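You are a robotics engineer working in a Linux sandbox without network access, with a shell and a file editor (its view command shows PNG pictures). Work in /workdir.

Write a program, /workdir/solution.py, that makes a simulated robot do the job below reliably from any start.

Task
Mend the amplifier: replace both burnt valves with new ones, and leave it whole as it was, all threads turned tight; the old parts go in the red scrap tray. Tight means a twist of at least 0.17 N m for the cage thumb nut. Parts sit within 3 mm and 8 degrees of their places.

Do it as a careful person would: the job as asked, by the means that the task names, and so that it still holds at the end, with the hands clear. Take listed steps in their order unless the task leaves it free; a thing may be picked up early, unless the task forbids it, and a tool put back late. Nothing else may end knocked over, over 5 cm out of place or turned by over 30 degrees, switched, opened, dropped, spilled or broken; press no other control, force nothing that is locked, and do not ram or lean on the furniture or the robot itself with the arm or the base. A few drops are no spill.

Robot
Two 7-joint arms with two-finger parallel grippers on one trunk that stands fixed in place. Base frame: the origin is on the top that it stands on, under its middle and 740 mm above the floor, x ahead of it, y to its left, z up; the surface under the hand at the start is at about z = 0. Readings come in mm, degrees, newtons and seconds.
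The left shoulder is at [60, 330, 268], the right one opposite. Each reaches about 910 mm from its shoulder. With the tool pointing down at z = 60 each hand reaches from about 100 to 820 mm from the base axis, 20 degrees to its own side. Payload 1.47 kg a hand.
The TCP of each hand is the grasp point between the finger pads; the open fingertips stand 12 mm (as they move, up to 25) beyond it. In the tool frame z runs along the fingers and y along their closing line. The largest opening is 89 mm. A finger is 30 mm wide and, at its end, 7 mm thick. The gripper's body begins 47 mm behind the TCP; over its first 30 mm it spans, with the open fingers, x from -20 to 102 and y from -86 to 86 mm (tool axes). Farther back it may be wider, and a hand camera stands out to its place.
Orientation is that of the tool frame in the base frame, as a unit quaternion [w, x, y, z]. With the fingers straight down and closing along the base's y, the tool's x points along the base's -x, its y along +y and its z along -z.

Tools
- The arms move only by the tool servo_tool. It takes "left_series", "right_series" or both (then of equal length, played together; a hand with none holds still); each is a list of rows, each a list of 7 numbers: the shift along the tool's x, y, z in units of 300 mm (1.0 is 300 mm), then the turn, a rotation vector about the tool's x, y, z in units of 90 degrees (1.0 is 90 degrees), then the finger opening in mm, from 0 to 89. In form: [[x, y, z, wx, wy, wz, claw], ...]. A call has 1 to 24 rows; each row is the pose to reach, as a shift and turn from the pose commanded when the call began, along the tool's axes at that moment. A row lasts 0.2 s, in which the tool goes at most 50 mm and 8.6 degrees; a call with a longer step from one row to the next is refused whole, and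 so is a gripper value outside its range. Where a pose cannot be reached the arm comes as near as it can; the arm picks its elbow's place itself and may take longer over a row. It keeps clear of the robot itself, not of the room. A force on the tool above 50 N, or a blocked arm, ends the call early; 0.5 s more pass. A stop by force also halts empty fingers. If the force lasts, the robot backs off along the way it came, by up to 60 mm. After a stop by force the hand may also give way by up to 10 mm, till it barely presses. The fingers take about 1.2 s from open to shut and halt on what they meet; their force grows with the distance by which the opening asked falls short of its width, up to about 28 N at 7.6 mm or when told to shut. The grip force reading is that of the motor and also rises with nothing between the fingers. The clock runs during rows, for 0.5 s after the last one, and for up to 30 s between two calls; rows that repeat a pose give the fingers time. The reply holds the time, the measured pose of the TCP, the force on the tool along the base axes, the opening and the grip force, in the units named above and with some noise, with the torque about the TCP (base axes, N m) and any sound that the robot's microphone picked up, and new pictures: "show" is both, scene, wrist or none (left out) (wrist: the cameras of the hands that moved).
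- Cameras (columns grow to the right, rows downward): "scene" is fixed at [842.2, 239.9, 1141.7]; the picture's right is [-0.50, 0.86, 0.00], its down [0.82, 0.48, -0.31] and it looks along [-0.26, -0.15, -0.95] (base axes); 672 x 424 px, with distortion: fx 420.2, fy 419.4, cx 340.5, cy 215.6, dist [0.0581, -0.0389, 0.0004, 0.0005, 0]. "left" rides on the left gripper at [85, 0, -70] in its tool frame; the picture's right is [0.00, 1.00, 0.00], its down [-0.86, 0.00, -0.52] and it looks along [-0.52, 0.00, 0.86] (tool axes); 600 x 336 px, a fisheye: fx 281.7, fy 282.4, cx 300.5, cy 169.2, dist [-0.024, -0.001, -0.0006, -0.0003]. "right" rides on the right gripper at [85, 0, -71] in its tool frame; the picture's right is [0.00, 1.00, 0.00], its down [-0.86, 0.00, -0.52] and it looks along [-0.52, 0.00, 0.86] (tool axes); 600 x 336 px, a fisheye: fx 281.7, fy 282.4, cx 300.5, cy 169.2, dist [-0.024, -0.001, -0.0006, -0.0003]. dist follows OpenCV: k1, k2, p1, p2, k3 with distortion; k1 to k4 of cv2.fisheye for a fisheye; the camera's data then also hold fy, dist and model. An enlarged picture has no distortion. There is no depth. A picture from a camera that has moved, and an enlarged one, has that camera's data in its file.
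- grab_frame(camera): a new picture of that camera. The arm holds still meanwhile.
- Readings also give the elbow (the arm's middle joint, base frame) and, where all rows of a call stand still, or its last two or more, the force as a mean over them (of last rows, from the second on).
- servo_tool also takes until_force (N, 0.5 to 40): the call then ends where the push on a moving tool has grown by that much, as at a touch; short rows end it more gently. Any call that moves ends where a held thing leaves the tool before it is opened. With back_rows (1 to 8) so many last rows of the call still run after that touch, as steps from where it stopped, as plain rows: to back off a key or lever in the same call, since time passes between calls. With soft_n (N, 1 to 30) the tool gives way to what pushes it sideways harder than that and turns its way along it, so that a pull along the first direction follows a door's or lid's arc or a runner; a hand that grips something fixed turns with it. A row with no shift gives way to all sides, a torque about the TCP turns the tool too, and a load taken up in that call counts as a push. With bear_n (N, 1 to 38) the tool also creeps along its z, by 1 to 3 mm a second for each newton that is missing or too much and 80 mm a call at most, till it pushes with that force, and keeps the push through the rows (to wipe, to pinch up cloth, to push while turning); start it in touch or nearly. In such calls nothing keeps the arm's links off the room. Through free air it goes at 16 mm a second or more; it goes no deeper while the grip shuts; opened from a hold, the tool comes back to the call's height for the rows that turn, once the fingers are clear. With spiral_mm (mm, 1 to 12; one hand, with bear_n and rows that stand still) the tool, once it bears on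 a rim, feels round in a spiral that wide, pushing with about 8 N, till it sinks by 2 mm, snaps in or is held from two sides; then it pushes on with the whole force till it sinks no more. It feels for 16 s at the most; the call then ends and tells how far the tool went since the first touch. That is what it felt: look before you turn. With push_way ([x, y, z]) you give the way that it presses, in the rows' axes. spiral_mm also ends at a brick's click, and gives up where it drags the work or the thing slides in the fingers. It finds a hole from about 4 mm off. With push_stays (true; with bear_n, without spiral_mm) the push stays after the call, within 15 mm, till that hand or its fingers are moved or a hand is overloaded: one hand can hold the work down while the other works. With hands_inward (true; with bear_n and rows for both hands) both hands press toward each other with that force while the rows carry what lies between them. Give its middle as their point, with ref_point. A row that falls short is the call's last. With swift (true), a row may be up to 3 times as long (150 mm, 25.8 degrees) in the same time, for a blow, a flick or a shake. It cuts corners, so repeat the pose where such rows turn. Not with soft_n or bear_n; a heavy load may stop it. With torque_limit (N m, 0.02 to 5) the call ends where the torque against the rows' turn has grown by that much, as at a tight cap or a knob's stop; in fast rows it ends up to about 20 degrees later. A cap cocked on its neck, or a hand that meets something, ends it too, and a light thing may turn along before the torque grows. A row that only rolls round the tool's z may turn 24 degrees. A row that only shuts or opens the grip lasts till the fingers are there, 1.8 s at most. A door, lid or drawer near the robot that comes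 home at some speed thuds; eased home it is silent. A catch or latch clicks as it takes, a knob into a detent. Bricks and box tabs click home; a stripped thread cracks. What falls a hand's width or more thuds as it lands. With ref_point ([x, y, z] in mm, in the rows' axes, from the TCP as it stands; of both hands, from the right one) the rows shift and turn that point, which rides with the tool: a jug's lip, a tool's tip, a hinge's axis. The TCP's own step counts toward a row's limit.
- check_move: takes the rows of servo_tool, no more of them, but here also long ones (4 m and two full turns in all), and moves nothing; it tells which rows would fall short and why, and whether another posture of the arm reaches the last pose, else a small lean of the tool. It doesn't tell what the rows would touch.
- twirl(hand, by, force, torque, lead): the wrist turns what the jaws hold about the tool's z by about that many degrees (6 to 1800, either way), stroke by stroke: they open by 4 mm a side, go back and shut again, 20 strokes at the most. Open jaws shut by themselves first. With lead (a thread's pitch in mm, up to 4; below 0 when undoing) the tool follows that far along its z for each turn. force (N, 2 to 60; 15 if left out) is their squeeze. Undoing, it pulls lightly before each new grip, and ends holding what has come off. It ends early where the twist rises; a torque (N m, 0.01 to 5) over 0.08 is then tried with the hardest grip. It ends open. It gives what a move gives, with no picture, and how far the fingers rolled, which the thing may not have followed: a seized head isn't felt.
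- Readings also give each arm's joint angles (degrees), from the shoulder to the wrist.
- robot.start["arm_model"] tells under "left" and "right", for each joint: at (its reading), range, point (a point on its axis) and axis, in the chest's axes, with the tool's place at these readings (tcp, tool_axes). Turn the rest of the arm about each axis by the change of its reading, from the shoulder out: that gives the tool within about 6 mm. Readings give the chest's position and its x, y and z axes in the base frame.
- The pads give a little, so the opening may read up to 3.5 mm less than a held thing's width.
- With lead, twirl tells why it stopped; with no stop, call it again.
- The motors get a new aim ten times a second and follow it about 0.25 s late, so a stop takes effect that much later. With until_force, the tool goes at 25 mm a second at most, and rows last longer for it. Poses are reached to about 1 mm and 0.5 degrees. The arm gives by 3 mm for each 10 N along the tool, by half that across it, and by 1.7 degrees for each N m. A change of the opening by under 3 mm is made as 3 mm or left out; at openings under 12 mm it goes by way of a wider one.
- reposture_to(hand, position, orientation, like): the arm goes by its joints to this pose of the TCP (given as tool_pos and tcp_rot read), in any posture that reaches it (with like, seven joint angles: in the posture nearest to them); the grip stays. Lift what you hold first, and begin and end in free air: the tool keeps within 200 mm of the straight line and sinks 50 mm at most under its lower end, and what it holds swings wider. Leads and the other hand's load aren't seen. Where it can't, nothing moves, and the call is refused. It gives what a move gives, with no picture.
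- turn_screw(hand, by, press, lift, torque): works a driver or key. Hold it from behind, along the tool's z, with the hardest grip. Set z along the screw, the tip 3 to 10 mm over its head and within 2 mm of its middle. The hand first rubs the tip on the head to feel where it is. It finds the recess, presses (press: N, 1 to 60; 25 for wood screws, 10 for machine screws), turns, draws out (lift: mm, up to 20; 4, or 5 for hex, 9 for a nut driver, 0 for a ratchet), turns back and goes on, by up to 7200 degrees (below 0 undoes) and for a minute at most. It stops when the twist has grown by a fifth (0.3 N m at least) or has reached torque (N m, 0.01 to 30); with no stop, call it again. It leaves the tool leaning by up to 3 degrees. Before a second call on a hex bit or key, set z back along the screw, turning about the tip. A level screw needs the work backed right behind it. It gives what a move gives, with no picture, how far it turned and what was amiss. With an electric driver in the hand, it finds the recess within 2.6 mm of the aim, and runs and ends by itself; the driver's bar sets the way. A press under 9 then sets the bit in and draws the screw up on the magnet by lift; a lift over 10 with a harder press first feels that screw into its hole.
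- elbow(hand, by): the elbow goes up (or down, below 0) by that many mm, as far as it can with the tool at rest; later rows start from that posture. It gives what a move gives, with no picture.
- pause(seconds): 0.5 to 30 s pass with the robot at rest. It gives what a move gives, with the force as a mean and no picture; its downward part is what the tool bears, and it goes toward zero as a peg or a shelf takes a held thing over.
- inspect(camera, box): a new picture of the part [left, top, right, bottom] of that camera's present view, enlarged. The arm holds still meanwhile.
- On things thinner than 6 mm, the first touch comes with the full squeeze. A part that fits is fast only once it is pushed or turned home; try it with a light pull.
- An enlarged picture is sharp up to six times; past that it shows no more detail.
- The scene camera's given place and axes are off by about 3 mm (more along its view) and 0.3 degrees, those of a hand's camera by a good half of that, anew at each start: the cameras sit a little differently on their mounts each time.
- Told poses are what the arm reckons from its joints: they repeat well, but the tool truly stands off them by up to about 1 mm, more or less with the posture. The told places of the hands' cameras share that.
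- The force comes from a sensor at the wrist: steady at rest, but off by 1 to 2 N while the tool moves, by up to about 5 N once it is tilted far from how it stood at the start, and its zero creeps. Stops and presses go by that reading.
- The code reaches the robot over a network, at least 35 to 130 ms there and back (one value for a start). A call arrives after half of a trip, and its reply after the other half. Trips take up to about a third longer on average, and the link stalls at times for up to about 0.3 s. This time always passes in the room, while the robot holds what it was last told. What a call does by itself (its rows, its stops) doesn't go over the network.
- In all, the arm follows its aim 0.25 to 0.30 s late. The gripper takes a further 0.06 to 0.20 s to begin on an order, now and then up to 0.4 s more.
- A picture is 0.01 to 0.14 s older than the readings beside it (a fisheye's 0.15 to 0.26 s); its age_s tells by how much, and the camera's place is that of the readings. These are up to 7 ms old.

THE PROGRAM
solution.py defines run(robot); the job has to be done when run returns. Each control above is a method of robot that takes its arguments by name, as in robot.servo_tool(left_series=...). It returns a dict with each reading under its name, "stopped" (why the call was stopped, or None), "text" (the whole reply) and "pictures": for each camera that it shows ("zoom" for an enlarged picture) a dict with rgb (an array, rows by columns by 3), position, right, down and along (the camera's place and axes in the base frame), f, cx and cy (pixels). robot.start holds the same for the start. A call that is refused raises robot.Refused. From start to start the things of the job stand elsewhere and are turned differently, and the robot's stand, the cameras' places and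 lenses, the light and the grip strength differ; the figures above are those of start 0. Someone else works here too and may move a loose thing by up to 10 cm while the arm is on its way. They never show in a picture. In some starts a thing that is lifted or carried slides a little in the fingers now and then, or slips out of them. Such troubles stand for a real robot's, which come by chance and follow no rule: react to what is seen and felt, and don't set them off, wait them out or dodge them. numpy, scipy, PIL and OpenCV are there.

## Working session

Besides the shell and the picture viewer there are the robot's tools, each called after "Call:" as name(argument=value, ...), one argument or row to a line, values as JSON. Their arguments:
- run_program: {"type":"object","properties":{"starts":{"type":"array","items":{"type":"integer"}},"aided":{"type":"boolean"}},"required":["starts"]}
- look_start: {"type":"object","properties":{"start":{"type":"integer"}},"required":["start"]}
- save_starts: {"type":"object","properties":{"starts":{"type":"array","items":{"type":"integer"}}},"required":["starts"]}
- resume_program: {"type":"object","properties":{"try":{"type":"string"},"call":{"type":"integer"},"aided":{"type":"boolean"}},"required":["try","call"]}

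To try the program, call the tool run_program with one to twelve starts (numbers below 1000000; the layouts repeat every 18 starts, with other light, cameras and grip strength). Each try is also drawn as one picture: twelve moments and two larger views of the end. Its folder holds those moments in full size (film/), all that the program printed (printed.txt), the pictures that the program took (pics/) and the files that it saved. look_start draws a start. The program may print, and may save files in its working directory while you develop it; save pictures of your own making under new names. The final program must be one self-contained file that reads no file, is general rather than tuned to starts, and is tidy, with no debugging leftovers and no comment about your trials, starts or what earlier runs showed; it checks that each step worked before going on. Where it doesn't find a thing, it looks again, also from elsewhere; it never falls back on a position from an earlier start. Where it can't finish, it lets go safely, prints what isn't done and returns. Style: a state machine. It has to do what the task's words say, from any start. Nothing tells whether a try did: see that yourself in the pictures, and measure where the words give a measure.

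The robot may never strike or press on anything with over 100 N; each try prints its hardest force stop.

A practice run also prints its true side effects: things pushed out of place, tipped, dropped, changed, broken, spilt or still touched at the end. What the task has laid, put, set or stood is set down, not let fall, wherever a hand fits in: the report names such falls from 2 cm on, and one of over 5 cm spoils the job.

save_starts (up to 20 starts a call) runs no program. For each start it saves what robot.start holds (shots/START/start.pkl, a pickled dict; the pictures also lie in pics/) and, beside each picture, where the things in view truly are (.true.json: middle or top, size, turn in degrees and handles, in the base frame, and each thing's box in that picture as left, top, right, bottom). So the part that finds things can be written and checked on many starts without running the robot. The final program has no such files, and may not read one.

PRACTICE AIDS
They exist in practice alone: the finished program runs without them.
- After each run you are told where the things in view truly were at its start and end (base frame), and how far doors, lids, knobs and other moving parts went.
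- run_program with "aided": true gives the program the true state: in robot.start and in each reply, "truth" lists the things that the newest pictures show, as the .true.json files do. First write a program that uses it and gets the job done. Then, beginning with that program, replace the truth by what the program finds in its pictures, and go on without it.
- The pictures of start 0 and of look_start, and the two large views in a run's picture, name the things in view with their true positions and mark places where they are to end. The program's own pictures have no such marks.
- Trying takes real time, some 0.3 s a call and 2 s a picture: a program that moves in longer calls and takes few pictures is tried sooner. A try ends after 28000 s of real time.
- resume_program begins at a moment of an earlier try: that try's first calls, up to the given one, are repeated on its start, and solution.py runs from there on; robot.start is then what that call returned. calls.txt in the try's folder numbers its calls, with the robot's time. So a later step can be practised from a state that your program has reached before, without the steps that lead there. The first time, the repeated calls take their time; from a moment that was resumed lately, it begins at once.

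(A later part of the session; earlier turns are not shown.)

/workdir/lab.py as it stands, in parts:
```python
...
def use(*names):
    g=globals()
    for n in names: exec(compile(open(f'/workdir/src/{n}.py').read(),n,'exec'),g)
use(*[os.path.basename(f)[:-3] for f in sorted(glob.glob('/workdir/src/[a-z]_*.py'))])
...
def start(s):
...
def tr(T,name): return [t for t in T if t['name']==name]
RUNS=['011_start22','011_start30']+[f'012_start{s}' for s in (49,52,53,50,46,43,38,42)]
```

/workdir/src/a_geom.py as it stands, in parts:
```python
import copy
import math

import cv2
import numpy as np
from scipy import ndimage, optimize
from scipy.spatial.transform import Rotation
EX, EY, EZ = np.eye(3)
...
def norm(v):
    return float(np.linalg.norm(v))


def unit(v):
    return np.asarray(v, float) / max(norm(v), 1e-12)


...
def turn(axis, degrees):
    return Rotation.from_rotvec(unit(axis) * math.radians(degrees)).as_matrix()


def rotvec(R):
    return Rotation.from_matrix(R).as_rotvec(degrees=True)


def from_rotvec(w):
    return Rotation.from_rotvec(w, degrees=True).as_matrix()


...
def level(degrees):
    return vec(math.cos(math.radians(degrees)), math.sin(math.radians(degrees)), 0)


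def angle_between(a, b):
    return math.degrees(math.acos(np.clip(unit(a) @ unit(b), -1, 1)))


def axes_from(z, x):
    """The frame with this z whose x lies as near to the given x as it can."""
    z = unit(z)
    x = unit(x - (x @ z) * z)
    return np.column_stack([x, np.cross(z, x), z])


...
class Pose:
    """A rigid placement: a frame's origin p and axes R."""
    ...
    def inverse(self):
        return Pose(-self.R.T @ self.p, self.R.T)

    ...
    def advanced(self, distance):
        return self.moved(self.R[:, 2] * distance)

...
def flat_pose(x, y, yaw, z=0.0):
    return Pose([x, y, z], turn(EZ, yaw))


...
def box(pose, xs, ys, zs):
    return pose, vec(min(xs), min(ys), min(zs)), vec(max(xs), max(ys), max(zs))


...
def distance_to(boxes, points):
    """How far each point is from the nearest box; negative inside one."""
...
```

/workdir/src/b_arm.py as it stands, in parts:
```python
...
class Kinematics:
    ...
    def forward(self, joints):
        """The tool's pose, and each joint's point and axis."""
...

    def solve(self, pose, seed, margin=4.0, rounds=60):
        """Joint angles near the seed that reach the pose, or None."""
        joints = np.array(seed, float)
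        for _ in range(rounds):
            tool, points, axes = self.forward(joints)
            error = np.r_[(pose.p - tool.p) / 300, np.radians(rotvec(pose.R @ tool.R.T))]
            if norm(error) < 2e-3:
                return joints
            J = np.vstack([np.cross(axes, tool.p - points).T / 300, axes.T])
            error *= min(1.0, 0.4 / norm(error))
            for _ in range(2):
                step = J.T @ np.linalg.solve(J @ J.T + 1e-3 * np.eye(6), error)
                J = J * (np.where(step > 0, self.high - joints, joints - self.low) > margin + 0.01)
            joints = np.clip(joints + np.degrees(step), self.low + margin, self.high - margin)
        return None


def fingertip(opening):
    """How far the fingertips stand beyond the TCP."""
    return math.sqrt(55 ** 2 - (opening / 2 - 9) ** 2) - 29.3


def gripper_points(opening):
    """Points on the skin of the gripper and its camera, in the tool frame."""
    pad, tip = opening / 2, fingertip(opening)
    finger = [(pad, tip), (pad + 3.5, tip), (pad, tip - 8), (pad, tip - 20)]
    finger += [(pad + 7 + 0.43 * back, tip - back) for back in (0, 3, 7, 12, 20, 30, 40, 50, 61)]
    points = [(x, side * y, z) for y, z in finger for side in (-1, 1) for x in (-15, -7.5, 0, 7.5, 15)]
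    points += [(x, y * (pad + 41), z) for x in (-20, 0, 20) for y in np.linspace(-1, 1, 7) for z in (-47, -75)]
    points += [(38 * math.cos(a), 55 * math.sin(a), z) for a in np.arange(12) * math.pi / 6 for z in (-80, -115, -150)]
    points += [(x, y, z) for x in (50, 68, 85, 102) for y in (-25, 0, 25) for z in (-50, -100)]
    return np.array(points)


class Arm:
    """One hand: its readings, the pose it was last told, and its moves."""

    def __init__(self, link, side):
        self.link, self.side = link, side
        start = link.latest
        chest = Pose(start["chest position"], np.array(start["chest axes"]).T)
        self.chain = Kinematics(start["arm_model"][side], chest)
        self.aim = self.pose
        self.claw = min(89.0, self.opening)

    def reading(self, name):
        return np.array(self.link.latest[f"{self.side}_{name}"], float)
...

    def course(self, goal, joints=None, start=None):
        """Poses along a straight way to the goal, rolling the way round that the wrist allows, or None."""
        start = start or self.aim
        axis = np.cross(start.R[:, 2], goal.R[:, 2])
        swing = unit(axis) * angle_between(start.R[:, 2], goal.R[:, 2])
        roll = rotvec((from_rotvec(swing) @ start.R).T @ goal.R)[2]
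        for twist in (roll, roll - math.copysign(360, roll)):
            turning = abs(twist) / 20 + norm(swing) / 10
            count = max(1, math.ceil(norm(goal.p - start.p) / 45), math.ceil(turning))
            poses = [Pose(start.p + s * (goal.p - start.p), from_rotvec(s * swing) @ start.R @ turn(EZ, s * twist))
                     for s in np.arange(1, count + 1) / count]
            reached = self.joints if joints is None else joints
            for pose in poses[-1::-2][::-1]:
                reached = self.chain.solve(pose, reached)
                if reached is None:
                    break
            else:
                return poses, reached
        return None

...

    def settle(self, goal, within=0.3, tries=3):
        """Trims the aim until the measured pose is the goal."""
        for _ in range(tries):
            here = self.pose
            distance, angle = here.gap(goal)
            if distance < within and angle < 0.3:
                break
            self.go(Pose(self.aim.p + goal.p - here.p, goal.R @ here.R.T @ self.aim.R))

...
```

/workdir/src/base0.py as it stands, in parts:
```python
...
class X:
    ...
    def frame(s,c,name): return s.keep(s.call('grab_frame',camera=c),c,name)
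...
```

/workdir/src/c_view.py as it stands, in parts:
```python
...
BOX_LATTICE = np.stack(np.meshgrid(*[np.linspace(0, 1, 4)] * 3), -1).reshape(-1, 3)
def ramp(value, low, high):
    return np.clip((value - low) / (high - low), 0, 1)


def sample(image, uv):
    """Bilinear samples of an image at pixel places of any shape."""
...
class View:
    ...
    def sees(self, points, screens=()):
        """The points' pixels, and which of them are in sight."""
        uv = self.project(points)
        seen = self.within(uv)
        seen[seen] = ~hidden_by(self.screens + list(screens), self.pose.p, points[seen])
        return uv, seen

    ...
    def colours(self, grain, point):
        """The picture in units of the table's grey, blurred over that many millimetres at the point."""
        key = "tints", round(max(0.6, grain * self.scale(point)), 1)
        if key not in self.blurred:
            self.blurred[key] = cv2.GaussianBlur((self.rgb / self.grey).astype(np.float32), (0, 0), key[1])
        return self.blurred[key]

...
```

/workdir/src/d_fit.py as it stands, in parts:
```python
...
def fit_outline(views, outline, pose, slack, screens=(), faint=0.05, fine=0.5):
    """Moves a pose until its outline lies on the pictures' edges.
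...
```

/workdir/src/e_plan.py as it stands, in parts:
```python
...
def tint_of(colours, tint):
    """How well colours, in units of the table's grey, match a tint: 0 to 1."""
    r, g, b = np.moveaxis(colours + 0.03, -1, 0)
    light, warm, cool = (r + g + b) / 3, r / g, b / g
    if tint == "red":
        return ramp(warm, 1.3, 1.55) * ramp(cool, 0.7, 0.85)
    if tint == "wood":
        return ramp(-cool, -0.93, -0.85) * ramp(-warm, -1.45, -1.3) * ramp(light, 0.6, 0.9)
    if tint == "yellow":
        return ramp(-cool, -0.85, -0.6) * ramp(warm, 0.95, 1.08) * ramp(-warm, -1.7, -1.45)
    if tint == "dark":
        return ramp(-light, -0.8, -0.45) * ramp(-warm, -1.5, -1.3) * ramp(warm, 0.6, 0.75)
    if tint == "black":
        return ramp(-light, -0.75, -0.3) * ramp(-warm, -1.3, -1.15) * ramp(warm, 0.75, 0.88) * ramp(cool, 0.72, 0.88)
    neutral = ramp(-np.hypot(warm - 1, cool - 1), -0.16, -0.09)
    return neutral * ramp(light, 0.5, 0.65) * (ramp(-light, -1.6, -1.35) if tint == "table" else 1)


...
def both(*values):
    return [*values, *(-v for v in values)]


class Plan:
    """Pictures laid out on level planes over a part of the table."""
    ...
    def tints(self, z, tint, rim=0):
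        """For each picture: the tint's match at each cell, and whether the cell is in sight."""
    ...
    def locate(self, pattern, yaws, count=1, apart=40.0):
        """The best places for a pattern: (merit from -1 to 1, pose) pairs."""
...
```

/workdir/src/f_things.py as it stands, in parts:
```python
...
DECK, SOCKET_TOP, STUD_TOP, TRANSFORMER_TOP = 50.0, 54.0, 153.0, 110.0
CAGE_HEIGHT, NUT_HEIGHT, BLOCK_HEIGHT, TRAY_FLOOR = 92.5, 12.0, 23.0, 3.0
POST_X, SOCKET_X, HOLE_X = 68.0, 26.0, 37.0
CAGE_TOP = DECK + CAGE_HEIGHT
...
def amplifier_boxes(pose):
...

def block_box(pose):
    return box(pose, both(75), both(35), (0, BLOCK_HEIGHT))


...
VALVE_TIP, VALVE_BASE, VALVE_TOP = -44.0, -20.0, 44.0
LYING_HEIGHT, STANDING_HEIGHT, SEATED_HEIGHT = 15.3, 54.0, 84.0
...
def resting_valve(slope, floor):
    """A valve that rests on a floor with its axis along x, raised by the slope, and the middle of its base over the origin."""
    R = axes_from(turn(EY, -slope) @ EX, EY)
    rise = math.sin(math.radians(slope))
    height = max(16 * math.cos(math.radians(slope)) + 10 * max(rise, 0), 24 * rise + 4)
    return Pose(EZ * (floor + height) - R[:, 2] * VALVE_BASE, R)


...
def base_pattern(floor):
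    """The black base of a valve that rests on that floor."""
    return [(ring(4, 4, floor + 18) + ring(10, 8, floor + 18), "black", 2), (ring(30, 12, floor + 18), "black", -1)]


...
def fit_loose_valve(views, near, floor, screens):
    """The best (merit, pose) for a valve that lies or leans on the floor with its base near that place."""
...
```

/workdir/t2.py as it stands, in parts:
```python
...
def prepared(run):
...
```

```bash
cd /workdir; python3 - <<'E'
s=open('/workdir/src/b_arm.py').read()
a=s.index('def gripper_points'); b=s.index('class Arm:')
s=s[:a]+'''def gripper_points(opening):
    """Points on the skin of the gripper and its camera, in the tool frame."""
    pad, tip = opening / 2, fingertip(opening)
    finger = [(pad, tip), (pad + 3.5, tip), (pad, tip - 10), (pad, tip - 25)]
    finger += [(pad + 7 + 0.4 * back, tip - back) for back in (0, 2.5, 5, 8, 11, 15, 20, 28, 38, 50, 61)]
    points = [(x, side * y, z) for y, z in finger for side in (-1, 1) for x in (-15, -7.5, 0, 7.5, 15)]
    points += [(x, y * (pad + 41), -47) for x in (-20, -7, 7, 20) for y in np.linspace(-1, 1, 11)]
    points += [(38 * math.cos(a), 58 * math.sin(a), z) for a in np.arange(16) * math.pi / 8 for z in (-78, -115, -150)]
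    points += [(x, y, -47) for x in np.linspace(32, 102, 7) for y in (-26, -13, 0, 13, 26)]
    return np.array(points + [(102, y, z) for y in (-26, 0, 26) for z in (-70, -95)])


'''+s[b:]
a=s.index('    def course('); b=s.index('    def settle(')
s=s[:a]+'''    def course(self, goal, start, joints):
        """The poses on a straight way to the goal and the joint angles at its end, or None.

        It rolls the way round that keeps the wrist off its stop."""
        axis = np.cross(start.R[:, 2], goal.R[:, 2])
        swing = unit(axis) * angle_between(start.R[:, 2], goal.R[:, 2])
        roll = rotvec((from_rotvec(swing) @ start.R).T @ goal.R)[2]
        courses = []
        for twist in (roll, roll - math.copysign(360, roll)):
            count = max(1, math.ceil(norm(goal.p - start.p) / 45), math.ceil(abs(twist) / 20 + norm(swing) / 10))
            poses = [Pose(start.p + s * (goal.p - start.p), from_rotvec(s * swing) @ start.R @ turn(EZ, s * twist))
                     for s in np.arange(1, count + 1) / count]
            reached, stopped = joints, 0
            for pose in poses[-1::-2][::-1]:
                reached = self.chain.solve(pose, reached)
                if reached is None:
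                    break
                stopped += abs(reached[6]) > self.chain.high[6] - 5
            else:
                if not stopped:
                    return poses, reached
                courses.append((stopped, poses, reached))
        return min(courses, key=lambda course: course[0])[1:] if courses else None

'''+s[b:]
a=s.index('    def solve('); b=s.index('def fingertip')
s=s[:a]+'''    def solve(self, pose, seed, margin=4.0, rounds=40):
        """Joint angles near the seed that reach the pose, or None."""
        joints = np.array(seed, float)
        for _ in range(rounds):
            tool, points, axes = self.forward(joints)
            error = np.r_[(pose.p - tool.p) / 300, np.radians(rotvec(pose.R @ tool.R.T))]
            if norm(error) < 3e-3:
                return joints
            J = np.vstack([np.cross(axes, tool.p - points).T / 300, axes.T])
            error *= min(1.0, 0.4 / norm(error))
            for _ in range(2):
                step = J.T @ np.linalg.solve(J @ J.T + (1e-4 + 0.02 * norm(error)) * np.eye(6), error)
                J = J * (np.where(step > 0, self.high - joints, joints - self.low) > margin + 0.01)
            joints = np.clip(joints + np.degrees(step), self.low + margin, self.high - margin)
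        return None

    def wrist_points(self, joints):
        """Points along the middle of the wrist and forearm."""
        points = self.forward(joints)[1]
        shares = np.linspace(0, 1, 5)[:, None]
        return np.vstack([points[a] + shares * (points[b] - points[a]) for a, b in ((3, 4), (4, 6))])


'''+s[b:]
s=s.replace('''        self.claw = min(89.0, self.opening)
''','''        self.claw = min(89.0, self.opening)
        self.camera = self.load = None
''')
open('/workdir/src/b_arm.py','w').write(s)
s=open('/workdir/src/f_things.py').read()
s=s.replace("R = axes_from(turn(EY, -slope) @ EX, EY)","R = axes_from(turn(EY, -slope) @ EX, EZ)")
s=s.replace('''    """A valve that rests on a floor with its axis along x, raised by the slope, and the middle of its base over the origin."""''','''    """A valve on a floor, its base over the origin, its axis along x and raised by the slope, its own x upward."""''')
s+='''def stripe_turned(views, pose, screens=()):
    """The valve's pose with its x toward the stripe, and how clearly the stripe shows."""
    angles = np.arange(0, 360, 2)
    radial = np.array([level(angle) for angle in angles])
    heights = np.r_[np.arange(-28, -11, 2), np.arange(-6, 25, 3)]
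    points = pose(radial[:, None] * np.where(heights < -10, 16.2, 15.0)[:, None] + np.outer(heights, EZ))
    found, looked = np.zeros(len(angles)), np.full(len(angles), 4.0)
    for view in views:
        uv, seen = view.sees(points, screens)
        facing = ramp(radial @ unit(pose.inverse()(view.pose.p) * (1, 1, 0)), 0.25, 0.5)[:, None] * seen
        found += (tint_of(sample(view.colours(0.3, pose.p), uv), "yellow") * facing).sum(1)
        looked += facing.sum(1)
    share = found / looked
    inner, outer = (ndimage.uniform_filter1d(share, width, mode="wrap") for width in (7, 21))
    peak = int(np.argmax(inner - outer))
    near = np.arange(peak - 7, peak + 8)
    weights = np.maximum(share[near % len(angles)] - 0.3 * inner[peak], 1e-6)
    return pose * flat_pose(0, 0, 2 * np.average(near, weights=weights)), 1.5 * (inner - outer)[peak]


'''
open('/workdir/src/f_things.py','w').write(s)
s=open('/workdir/src/e_plan.py').read()
s=s.replace("ramp(-cool, -0.85, -0.6) * ramp(warm, 0.95, 1.08)","ramp(-cool, -0.75, -0.55) * ramp(warm, 0.95, 1.08)")
open('/workdir/src/e_plan.py','w').write(s)
E
cat > src/g_room.py <<'E'
# ---------------------------------------------------------------- the table's state, and room to move in

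EXTENTS = {"nut": (both(12.5), both(12.5), (0, NUT_HEIGHT)),
           "cage": (both(84), both(26), (0, CAGE_HEIGHT)),
           "valve": (both(14), both(14), (VALVE_TIP, VALVE_TOP))}


class Part:
    """A nut, the cage or a valve: its state, where it was last seen and, while held, its pose in the tool frame."""

    def __init__(self, kind, name, state, seat=None):
        self.kind, self.name, self.state, self.seat = kind, name, state, seat
        self.pose = self.hold = self.width = None

    def points(self, pose):
        _, low, high = box(pose, *EXTENTS[self.kind])
        return pose(low + (high - low) * BOX_LATTICE)


class Room:
    """Where everything stands."""

    def __init__(self):
        self.amplifier = self.tray = self.block = self.leaflet = None
        self.floor = self.floor_origin = None
        self.nuts = [Part("nut", "thumb nut", "fitted", Pose((x, 0, CAGE_TOP), np.eye(3))) for x in both(POST_X)]
        self.cage = Part("cage", "cage", "fitted", Pose((0, 0, DECK), np.eye(3)))
        self.sockets = [flat_pose(x, 0, -90, SEATED_HEIGHT) for x in both(SOCKET_X)]
        self.burnt = [Part("valve", "burnt valve", "fitted", seat) for seat in self.sockets]
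        self.new = [Part("valve", "new valve", "missing") for _ in self.sockets]
        self.parts = self.nuts + [self.cage] + self.burnt + self.new

    def where(self, part):
        """The pose of a part that is in no hand, or None."""
        if part.state in ("fitted", "mended"):
            return self.amplifier and self.amplifier * part.seat
        return None if part.state in ("held", "missing") else part.pose

    def boxes(self, without=None):
        boxes = []
        for pose, shape in ((self.amplifier, amplifier_boxes), (self.tray, tray_boxes), (self.block, block_boxes),
                            (self.leaflet, leaflet_boxes)):
            boxes += shape(pose) if pose else []
        return boxes + [box(self.where(part), *EXTENTS[part.kind]) for part in self.parts
                        if part is not without and self.where(part)]

    def clearance(self, poses, points, without=None):
        """For each tool pose, how near its points come to a thing or the table."""
        world = np.array([pose(points) for pose in poses])
        low, high = world.min((0, 1)), world.max((0, 1))
        middle = ((low + high) / 2)[None]
        near = [item for item in self.boxes(without) if distance_to([item], middle)[0] < norm(high - low) / 2 + 40]
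        return np.minimum(distance_to(near, world), world[..., 2]).min(1)

    def map_floor(self, views):
        """Notes where bare table shows between the things that stand on it."""
        plan = Plan(views, (500, 0), (400, 650), FLOOR_STEP)
        match, seen = plan.tints(0.0, "table")
        bare = ndimage.binary_closing((match * seen).max(0) > 0.5, iterations=1)
        cells = plan.cells(0.0)
        corners = [pose(low + (high - low) * BOX_LATTICE) for pose, low, high in self.boxes()]
        corners = np.vstack(corners + [[(60, 330, 0), (60, -330, 0)]])[:, :2]
        between = spatial.Delaunay(corners).find_simplex(cells[..., :2]) >= 0
        self.floor, self.floor_cells = bare & ndimage.binary_dilation(between, iterations=5), cells

    def floor_room(self, points, without=None):
        """How far bare table reaches round each point."""
        bare = self.floor.copy()
        if without and self.where(without):
            bare |= distance_to([box(self.where(without), *EXTENTS[without.kind])], self.floor_cells) < 25
        for lift in (3, 25):
            bare &= distance_to(self.boxes(without), self.floor_cells + EZ * lift) > FLOOR_STEP / 2
        room = ndimage.distance_transform_edt(np.pad(bare, 1))[1:-1, 1:-1] * FLOOR_STEP
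        cells = (points - self.floor_cells[0, 0])[..., :2] / FLOOR_STEP
        return ndimage.map_coordinates(room, np.moveaxis(cells, -1, 0), order=1)


def valve_grips(valve):
    """Ways to take a valve that lies or leans: (cost, fit for handing over, tool pose, the valve's width there)."""
    upright = Pose(valve.p, axes_from(valve.R[:, 2], EZ))
    slope = 90 - angle_between(valve.R[:, 2], EZ)
    pitches = (0,) if slope < 10 else (slope, slope - 15, slope + 15, slope - 30)
    grips = []
    for along, tilt, depth, pitch, side in itertools.product((-22, -18, -14, -6, 4, 12, 20), range(-36, 37, 6),
                                                             (12, 9, 6, 3, 0, -3), pitches, (1, -1)):
        width = 32 if along < 0 else 29
        axes = turn(EZ, tilt) @ turn(EY, -pitch) @ axes_from(-EX, -side * EZ)
        tool = upright * Pose(EZ * along, axes).advanced(depth - fingertip(width))
        passes = side > 0 and pitch == 0 and along <= -14 and depth >= 6
        cost = abs(tilt) / 12 + (12 - depth) / 3 + (abs(along + 18) / 4 if passes else 12 + 2 * max(0, 3 - depth))
        grips.append((cost + abs(pitch - slope) / 15, passes, tool, width))
    return grips


E
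python3 - <<'E'
s=open('/workdir/src/a_geom.py').read()
s=s.replace("import copy\n","import copy\nimport itertools\n").replace("from scipy import ndimage, optimize","from scipy import ndimage, spatial")
open('/workdir/src/a_geom.py','w').write(s)
s=open('/workdir/src/f_things.py').read()
s=s.replace('''def block_box(pose):
    return box(pose, both(75), both(35), (0, BLOCK_HEIGHT))''','''def block_boxes(pose):
    return [box(pose, both(75), both(35), (0, BLOCK_HEIGHT))]''')
open('/workdir/src/f_things.py','w').write(s)
s=open('/workdir/src/g_room.py').read()
s=s.replace("EXTENTS = {","FLOOR_STEP = 6.0\nEXTENTS = {",1).replace("self.floor = self.floor_origin = None","self.floor = self.floor_cells = None")
open('/workdir/src/g_room.py','w').write(s)
import re
for f in ('t2.py','t3.py','t4.py'):
    s=open('/workdir/'+f).read(); s=re.sub(r'\[block_box\(([\w.]+)\)\]',r'block_boxes(\1)',s); open('/workdir/'+f,'w').write(s)
E
cat > t6.py <<'E'
from t2 import *
for run in RUNS:
    views,fb,e=prepared(run); d,V,T=start(run); room=Room(); room.block=fb.pose
    c=tr(T,'valve cage')[0]; room.amplifier=flat_pose(*c['centre'][:2],c['yaw']); room.cage.state='missing'
    for t in tr(T,'new valve'):
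        c=np.array(t['centre']); vs=sorted(views[1:],key=lambda v:norm(v.tool.p[:2]-c[:2]))[:2]
        vs=[v for v in vs if norm(v.tool.p[:2]-c[:2])<20]
        if t['tilt']==0:
            p=fit_outline(vs,valve_outline,flat_pose(*c[:2],0,STANDING_HEIGHT),[3,3,2,3,3,0],room.boxes()).pose
            q,m=stripe_turned(vs,p,room.boxes()); print(run,'standing stripe',round(q.yaw),'truth yaw',t['yaw'],round(m,2)); continue
        m,near=Plan(vs,c,36,2.0,amplifier_boxes(room.amplifier)).locate(base_pattern(0),[0])[0]
        p=fit_loose_valve(vs,near.p,0,room.boxes())[0][1]
        if abs(p.R[2,2])<0.15: p=Pose((*p.p[:2],LYING_HEIGHT),axes_from(unit(p.R[:,2]*(1,1,0))-0.035*EZ,EZ))
        t0=time.time(); G=valve_grips(p)
        C=np.min([room.clearance([g[2].advanced(-b) for g in G],gripper_points(38)) for b in (0,12)],0)
        ok=sorted([(g[0]-min(c,4)/2,k) for k,(g,c) in enumerate(zip(G,C)) if c>=1.0])
        gap=distance_to(room.boxes(),p(np.outer([-28,-12,10,28],EZ)))-[16,16,14.3,14.3]
        if not ok: print(run,'NONE',gap.round()); continue
        g=G[ok[0][1]]; loc=Pose(p.p,axes_from(p.R[:,2],EZ)).inverse()*g[2]; tipp=loc.advanced(fingertip(g[3])).p
        print(run,'gap',gap.round(),len(ok),'best',round(ok[0][0],1),g[1],'clear',C[ok[0][1]].round(1),'tip at',tipp.round(),'lean',round(angle_between(g[2].R[:,2],-EZ)),f'{time.time()-t0:.1f}s')
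E
python3 t6.py
```

```text
011_start22 gap [14. 12. 10.  7.] 112 best 15.8 False clear 1.7 tip at [ -3.  -1. -22.] lean 18 0.6s
011_start22 standing stripe -8 truth yaw 87.0 0.32
011_start30 gap [11. 10. 10. 16.] 98 best 22.2 False clear 4.0 tip at [  0.   0. -22.] lean 24 0.4s
011_start30 gap [17. 16. 12. 14.] 133 best 0.6 True clear 2.0 tip at [ -9.  -1. -18.] lean 6 0.9s
012_start49 gap [11. 11. 13. 13.] 168 best 15.8 False clear 1.6 tip at [-3. -1. 20.] lean 18 0.7s
012_start49 gap [-4.  7.  6.  2.] 1700 best 10.0 False clear 5.2 tip at [ -7.   0. -24.] lean 0 4.1s
012_start52 gap [3. 3. 4. 3.] 76 best 23.2 False clear 3.0 tip at [  0.  -0. -22.] lean 30 0.5s
012_start52 gap [6. 4. 3. 6.] 38 best 23.1 False clear 2.1 tip at [  0.   0. -22.] lean 24 0.8s
012_start53 no calibration [0.53, 0.49]
012_start53 gap [3. 3. 4. 3.] 72 best 23.2 False clear 3.0 tip at [  0.  -0. -22.] lean 30 0.7s
012_start53 gap [ 7.  7.  9. 10.] 58 best 22.4 False clear 3.5 tip at [  0.   0. -22.] lean 24 0.8s
012_start50 gap [9. 6. 4. 0.] 72 best 23.0 False clear 2.4 tip at [  0.   0. -22.] lean 24 0.7s
012_start50 gap [ 4.  7. 12. 15.] 106 best 16.5 False clear 1.4 tip at [-3.  1. 20.] lean 24 0.3s
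012_start46 gap [ 8.  5.  5. 16.] 86 best 23.1 False clear 2.1 tip at [  0.   0. -22.] lean 24 0.3s
012_start46 gap [24. 40. 63. 81.] 644 best -1.8 True clear 3.9 tip at [-12.  -0. -18.] lean 2 0.4s
012_start43 gap [12.  9.  6. 10.] 92 best 22.3 False clear 3.6 tip at [  0.  -0. -22.] lean 24 0.4s
012_start43 gap [ 53.  68.  91. 108.] 644 best -1.8 True clear 3.9 tip at [-12.   0. -18.] lean 2 0.6s
012_start38 gap [14.  2.  4. 11.] 76 best 22.7 False clear 2.9 tip at [  0.  -0. -22.] lean 24 0.4s
012_start38 standing stripe -12 truth yaw 80.0 0.37
012_start42 standing stripe -9 truth yaw 87.0 0.27
012_start42 standing stripe -8 truth yaw 87.0 0.22
```

```bash
cd /workdir; ls; cat mk.sh; wc -l src/*.py
```

```text
__pycache__
lab.py
m1.py
m2.py
m3.py
mk.sh
mont.py
pics
pk.py
runs
shots
solution.py
src
start0
sumtruth.py
t1.py
t2.py
t3.py
t4.py
t5.py
t6.py
v
#!/bin/bash
# mk.sh name... : solution.py = library + named parts
cd /workdir/src; cat [a-z]_*.py $(for n in "$@"; do echo $n.py; done) > ../solution.py; python3 -m py_compile ../solution.py
  140 src/a_geom.py
  230 src/b_arm.py
   70 src/base0.py
  136 src/c_view.py
  192 src/d_fit.py
   24 src/dev.py
   19 src/e1.py
   22 src/e2.py
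   31 src/e3.py
   25 src/e4.py
   57 src/e5.py
   39 src/e6.py
   25 src/e7.py
   75 src/e_plan.py
  169 src/f_things.py
   95 src/g_room.py
 1349 total
```

```bash
cd /workdir; cat src/a_geom.py src/b_arm.py
```

```text
import copy
import itertools
import math

import cv2
import numpy as np
from scipy import ndimage, spatial
from scipy.spatial.transform import Rotation

EX, EY, EZ = np.eye(3)
DOWN = np.diag([-1.0, 1.0, -1.0])
HANDS = ("left", "right")


# ---------------------------------------------------------------- geometry

def vec(*values):
    return np.array(values, float)


def norm(v):
    return float(np.linalg.norm(v))


def unit(v):
    return np.asarray(v, float) / max(norm(v), 1e-12)


def wrap(degrees, period=360.0):
    return (degrees + period / 2) % period - period / 2


def turn(axis, degrees):
    return Rotation.from_rotvec(unit(axis) * math.radians(degrees)).as_matrix()


def rotvec(R):
    return Rotation.from_matrix(R).as_rotvec(degrees=True)


def from_rotvec(w):
    return Rotation.from_rotvec(w, degrees=True).as_matrix()


def heading(v):
    return math.degrees(math.atan2(v[1], v[0]))


def level(degrees):
    return vec(math.cos(math.radians(degrees)), math.sin(math.radians(degrees)), 0)


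def angle_between(a, b):
    return math.degrees(math.acos(np.clip(unit(a) @ unit(b), -1, 1)))


def axes_from(z, x):
    """The frame with this z whose x lies as near to the given x as it can."""
    z = unit(z)
    x = unit(x - (x @ z) * z)
    return np.column_stack([x, np.cross(z, x), z])


def pointing_down(camera_side, lean=0.0):
    """Tool axes with the camera at that heading; a lean swings the fingers toward the camera's side."""
    return axes_from(-EZ, level(camera_side)) @ turn(EY, lean)


class Pose:
    """A rigid placement: a frame's origin p and axes R."""

    def __init__(self, p, R):
        self.p, self.R = np.array(p, float), np.array(R, float)

    def __mul__(self, other):
        return Pose(self.p + self.R @ other.p, self.R @ other.R)

    def __call__(self, points):
        return np.asarray(points, float) @ self.R.T + self.p

    def inverse(self):
        return Pose(-self.R.T @ self.p, self.R.T)

    def moved(self, shift):
        return Pose(self.p + shift, self.R)

    def advanced(self, distance):
        return self.moved(self.R[:, 2] * distance)

    def toward(self, other, share):
        w = rotvec(self.R.T @ other.R)
        return Pose(self.p + share * (other.p - self.p), self.R @ from_rotvec(share * w))

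    def gap(self, other):
        return norm(other.p - self.p), norm(rotvec(self.R.T @ other.R))

    @property
    def yaw(self):
        return heading(self.R[:, 0])


def flat_pose(x, y, yaw, z=0.0):
    return Pose([x, y, z], turn(EZ, yaw))


# A box is a (pose, low corner, high corner).

def box(pose, xs, ys, zs):
    return pose, vec(min(xs), min(ys), min(zs)), vec(max(xs), max(ys), max(zs))


def rod(a, b, radius):
    way = b - a
    return box(Pose(a, axes_from(way, np.cross(way, EZ + 0.01 * EX))), (-radius, radius), (-radius, radius),
               (-radius / 2, norm(way) + radius / 2))


def hidden_by(boxes, eye, points):
    """Which points lie behind one of the boxes, seen from the eye."""
    hidden = np.zeros(points.shape[:-1], bool)
    for pose, low, high in boxes:
        inverse = pose.inverse()
        start = inverse(eye)
        way = inverse(points) - start
        way[np.abs(way) < 1e-9] = 1e-9
        a, b = (low - start) / way, (high - start) / way
        enter, leave = np.minimum(a, b).max(-1), np.maximum(a, b).min(-1)
        hidden |= (enter < leave) & (enter < 1) & (leave > 0)
    return hidden


def distance_to(boxes, points):
    """How far each point is from the nearest box; negative inside one."""
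    nearest = np.full(points.shape[:-1], np.inf)
    for pose, low, high in boxes:
        beyond = np.abs(pose.inverse()(points) - (low + high) / 2) - (high - low) / 2
        nearest = np.minimum(nearest, np.linalg.norm(np.maximum(beyond, 0), axis=-1) + np.minimum(beyond.max(-1), 0))
    return nearest


# ---------------------------------------------------------------- arms

class Setback(Exception):
    """A step did not work."""


class Kinematics:
    """One arm's joint chain, from the model that the robot gives at the start."""

    def __init__(self, model, chest):
        self.rest = np.array(model["at"], float)
        self.low, self.high = np.array(model["range"], float).T
        self.points = chest(model["point"])
        self.axes = np.array([unit(chest.R @ a) for a in model["axis"]])
        u, _, vt = np.linalg.svd(chest.R @ np.array(model["tool_axes"]).T)
        self.tool = Pose(chest(model["tcp"]), u @ vt)
        self.shoulder = self.points[0]

    def forward(self, joints):
        """The tool's pose, and each joint's point and axis."""
        turns = Rotation.from_rotvec(self.axes * np.radians(joints - self.rest)[:, None]).as_matrix()
        p, R = np.zeros(3), np.eye(3)
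        points, axes = np.empty((7, 3)), np.empty((7, 3))
        for i in range(7):
            points[i], axes[i] = p + R @ self.points[i], R @ self.axes[i]
            R = R @ turns[i]
            p = points[i] - R @ self.points[i]
        return Pose(p, R) * self.tool, points, axes

    def solve(self, pose, seed, margin=4.0, rounds=40):
        """Joint angles near the seed that reach the pose, or None."""
        joints = np.array(seed, float)
        for _ in range(rounds):
            tool, points, axes = self.forward(joints)
            error = np.r_[(pose.p - tool.p) / 300, np.radians(rotvec(pose.R @ tool.R.T))]
            if norm(error) < 3e-3:
                return joints
            J = np.vstack([np.cross(axes, tool.p - points).T / 300, axes.T])
            error *= min(1.0, 0.4 / norm(error))
            for _ in range(2):
                step = J.T @ np.linalg.solve(J @ J.T + (1e-4 + 0.02 * norm(error)) * np.eye(6), error)
                J = J * (np.where(step > 0, self.high - joints, joints - self.low) > margin + 0.01)
            joints = np.clip(joints + np.degrees(step), self.low + margin, self.high - margin)
        return None

    def wrist_points(self, joints):
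        """Points along the middle of the wrist and forearm."""
        points = self.forward(joints)[1]
        shares = np.linspace(0, 1, 5)[:, None]
        return np.vstack([points[a] + shares * (points[b] - points[a]) for a, b in ((3, 4), (4, 6))])


def fingertip(opening):
    """How far the fingertips stand beyond the TCP."""
    return math.sqrt(55 ** 2 - (opening / 2 - 9) ** 2) - 29.3


def gripper_points(opening):
    """Points on the skin of the gripper and its camera, in the tool frame."""
    pad, tip = opening / 2, fingertip(opening)
    finger = [(pad, tip), (pad + 3.5, tip), (pad, tip - 10), (pad, tip - 25)]
    finger += [(pad + 7 + 0.4 * back, tip - back) for back in (0, 2.5, 5, 8, 11, 15, 20, 28, 38, 50, 61)]
    points = [(x, side * y, z) for y, z in finger for side in (-1, 1) for x in (-15, -7.5, 0, 7.5, 15)]
    points += [(x, y * (pad + 41), -47) for x in (-20, -7, 7, 20) for y in np.linspace(-1, 1, 11)]
    points += [(38 * math.cos(a), 58 * math.sin(a), z) for a in np.arange(16) * math.pi / 8 for z in (-78, -115, -150)]
    points += [(x, y, -47) for x in np.linspace(32, 102, 7) for y in (-26, -13, 0, 13, 26)]
    return np.array(points + [(102, y, z) for y in (-26, 0, 26) for z in (-70, -95)])


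class Arm:
    """One hand: its readings, the pose it was last told, and its moves."""

    def __init__(self, link, side):
        self.link, self.side = link, side
        start = link.latest
        chest = Pose(start["chest position"], np.array(start["chest axes"]).T)
        self.chain = Kinematics(start["arm_model"][side], chest)
        self.aim = self.pose
        self.claw = min(89.0, self.opening)
        self.camera = self.load = None

    def reading(self, name):
        return np.array(self.link.latest[f"{self.side}_{name}"], float)

    @property
    def pose(self):
        w, x, y, z = self.reading("tcp_rot")
        return Pose(self.reading("tool_pos"), Rotation.from_quat([x, y, z, w]).as_matrix())

    @property
    def joints(self):
        return self.reading("joint angles")

    @property
    def force(self):
        return self.reading("wrist_force")

    @property
    def torque(self):
        return self.reading("wrist_torque")

    @property
    def opening(self):
        return float(self.reading("opening"))

    def shape(self, with_camera=True):
        """Boxes round the arm as it stands."""
        tool, pad, tip = self.pose, self.opening / 2, fingertip(self.opening)
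        points = self.chain.forward(self.joints)[1]
        boxes = [rod(points[a], points[b], radius) for a, b, radius in ((0, 2, 68), (3, 4, 85), (4, 6, 56))]
        boxes += [rod(points[0] * (1, 1, 0), points[0], 65), box(tool, (-38, 38), (-60, 60), (-150, -55))]
        for side in (-1, 1):
            boxes.append(box(tool, (-17, 17), (side * (pad - 1), side * (pad + 10)), (tip - 40, tip + 1.5)))
            boxes.append(box(tool, (-18, 18), (side * pad, side * (pad + 38)), (-60, tip - 30)))
        if with_camera:
            boxes.append(box(tool, (30, 104), (-30, 30), (-120, -47)))
        return boxes

    def play(self, steps, **options):
        """Runs (pose, opening) rows. Returns why the call was stopped, or None."""
        for first in range(0, len(steps), 24):
            part, rows, roll = steps[first:first + 24], [], np.zeros(3)
            for pose, claw in part:
                shift = self.aim.inverse() * pose
                w = rotvec(shift.R)
                if norm(w) > 1e-6 and norm(w - roll) > 180:
                    w = w - 360 * unit(w)
                roll = w
                rows.append([*map(float, shift.p / 300), *map(float, w / 90), float(claw)])
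            stopped = self.link.call("servo_tool", **{f"{self.side}_series": rows}, **options)["stopped"]
            way = [self.aim] + [pose for pose, _ in part]
            self.aim, self.claw = part[-1]
            distance, angle = self.aim.gap(self.pose)
            if stopped and "row's line" in stopped:
                self.aim = self.nearest_on(way)
            elif stopped or distance > 15 or angle > 5 or "bear_n" in options:
                self.aim = self.pose
            if stopped:
                return stopped
        return None

    def nearest_on(self, way):
        """The pose on a chain of rows that is nearest to the measured one."""
        here = self.pose
        poses = [a.toward(b, share) for a, b in zip(way, way[1:]) for share in np.linspace(0, 1, 41)]
        return min(poses, key=lambda pose: math.hypot(*pose.gap(here)))

    def line(self, start, end, claw, step=45.0, twist=8.0):
        distance, angle = start.gap(end)
        count = max(1, math.ceil(distance / step), math.ceil(angle / twist))
        return [(start.toward(end, k / count), claw) for k in range(1, count + 1)]

    def go(self, *poses, claw=None, step=45.0, twist=8.0, rest=0, **options):
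        """Moves through the poses on straight lines."""
        claw = self.claw if claw is None else claw
        steps, start = [], self.aim
        for pose in poses:
            steps += self.line(start, pose, claw, step, twist)
            start = pose
        return self.play(steps + steps[-1:] * rest, **options)

    def course(self, goal, start, joints):
        """The poses on a straight way to the goal and the joint angles at its end, or None.

        It rolls the way round that keeps the wrist off its stop."""
        axis = np.cross(start.R[:, 2], goal.R[:, 2])
        swing = unit(axis) * angle_between(start.R[:, 2], goal.R[:, 2])
        roll = rotvec((from_rotvec(swing) @ start.R).T @ goal.R)[2]
        courses = []
        for twist in (roll, roll - math.copysign(360, roll)):
            count = max(1, math.ceil(norm(goal.p - start.p) / 45), math.ceil(abs(twist) / 20 + norm(swing) / 10))
            poses = [Pose(start.p + s * (goal.p - start.p), from_rotvec(s * swing) @ start.R @ turn(EZ, s * twist))
                     for s in np.arange(1, count + 1) / count]
            reached, stopped = joints, 0
            for pose in poses[-1::-2][::-1]:
                reached = self.chain.solve(pose, reached)
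                if reached is None:
                    break
                stopped += abs(reached[6]) > self.chain.high[6] - 5
            else:
                if not stopped:
                    return poses, reached
                courses.append((stopped, poses, reached))
        return min(courses, key=lambda course: course[0])[1:] if courses else None

    def settle(self, goal, within=0.3, tries=3):
        """Trims the aim until the measured pose is the goal."""
        for _ in range(tries):
            here = self.pose
            distance, angle = here.gap(goal)
            if distance < within and angle < 0.3:
                break
            self.go(Pose(self.aim.p + goal.p - here.p, goal.R @ here.R.T @ self.aim.R))

    def grip(self, claw, rest=0):
        self.play([(self.aim, claw)] * (1 + rest))
        return self.opening

    def rolls(self, start, degrees, claw, advance=0.0, twist=23.5):
        count = max(1, math.ceil(abs(degrees) / twist))
        return [(start * Pose(EZ * advance * k / count, turn(EZ, degrees * k / count)), claw)
                for k in range(1, count + 1)]

    def roll_room(self):
        """How far the wrist can roll about the tool's z: (back, forth), the first one negative."""
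        tool, _, axes = self.chain.forward(self.joints)
        ends = np.sign(axes[6] @ tool.R[:, 2]) * (vec(self.chain.low[6], self.chain.high[6]) - self.joints[6])
        return ends.min(), ends.max()

    def swing_to(self, pose, joints):
        """Goes to the pose by the joints, in the posture nearest to the given one."""
        x, y, z, w = Rotation.from_matrix(pose.R).as_quat()
        reply = self.link.call("reposture_to", hand=self.side, position=[float(v) for v in pose.p],
                               orientation=[float(v) for v in (w, x, y, z)], like=[float(v) for v in joints])
        self.aim = self.pose
        return reply["stopped"]


class Link:
    """The robot's controls, with the newest readings kept."""

    def __init__(self, robot):
        self.robot, self.latest = robot, dict(robot.start)

    def call(self, control, **arguments):
        reply = getattr(self.robot, control)(**arguments)
        self.latest.update(reply)
        return reply
```

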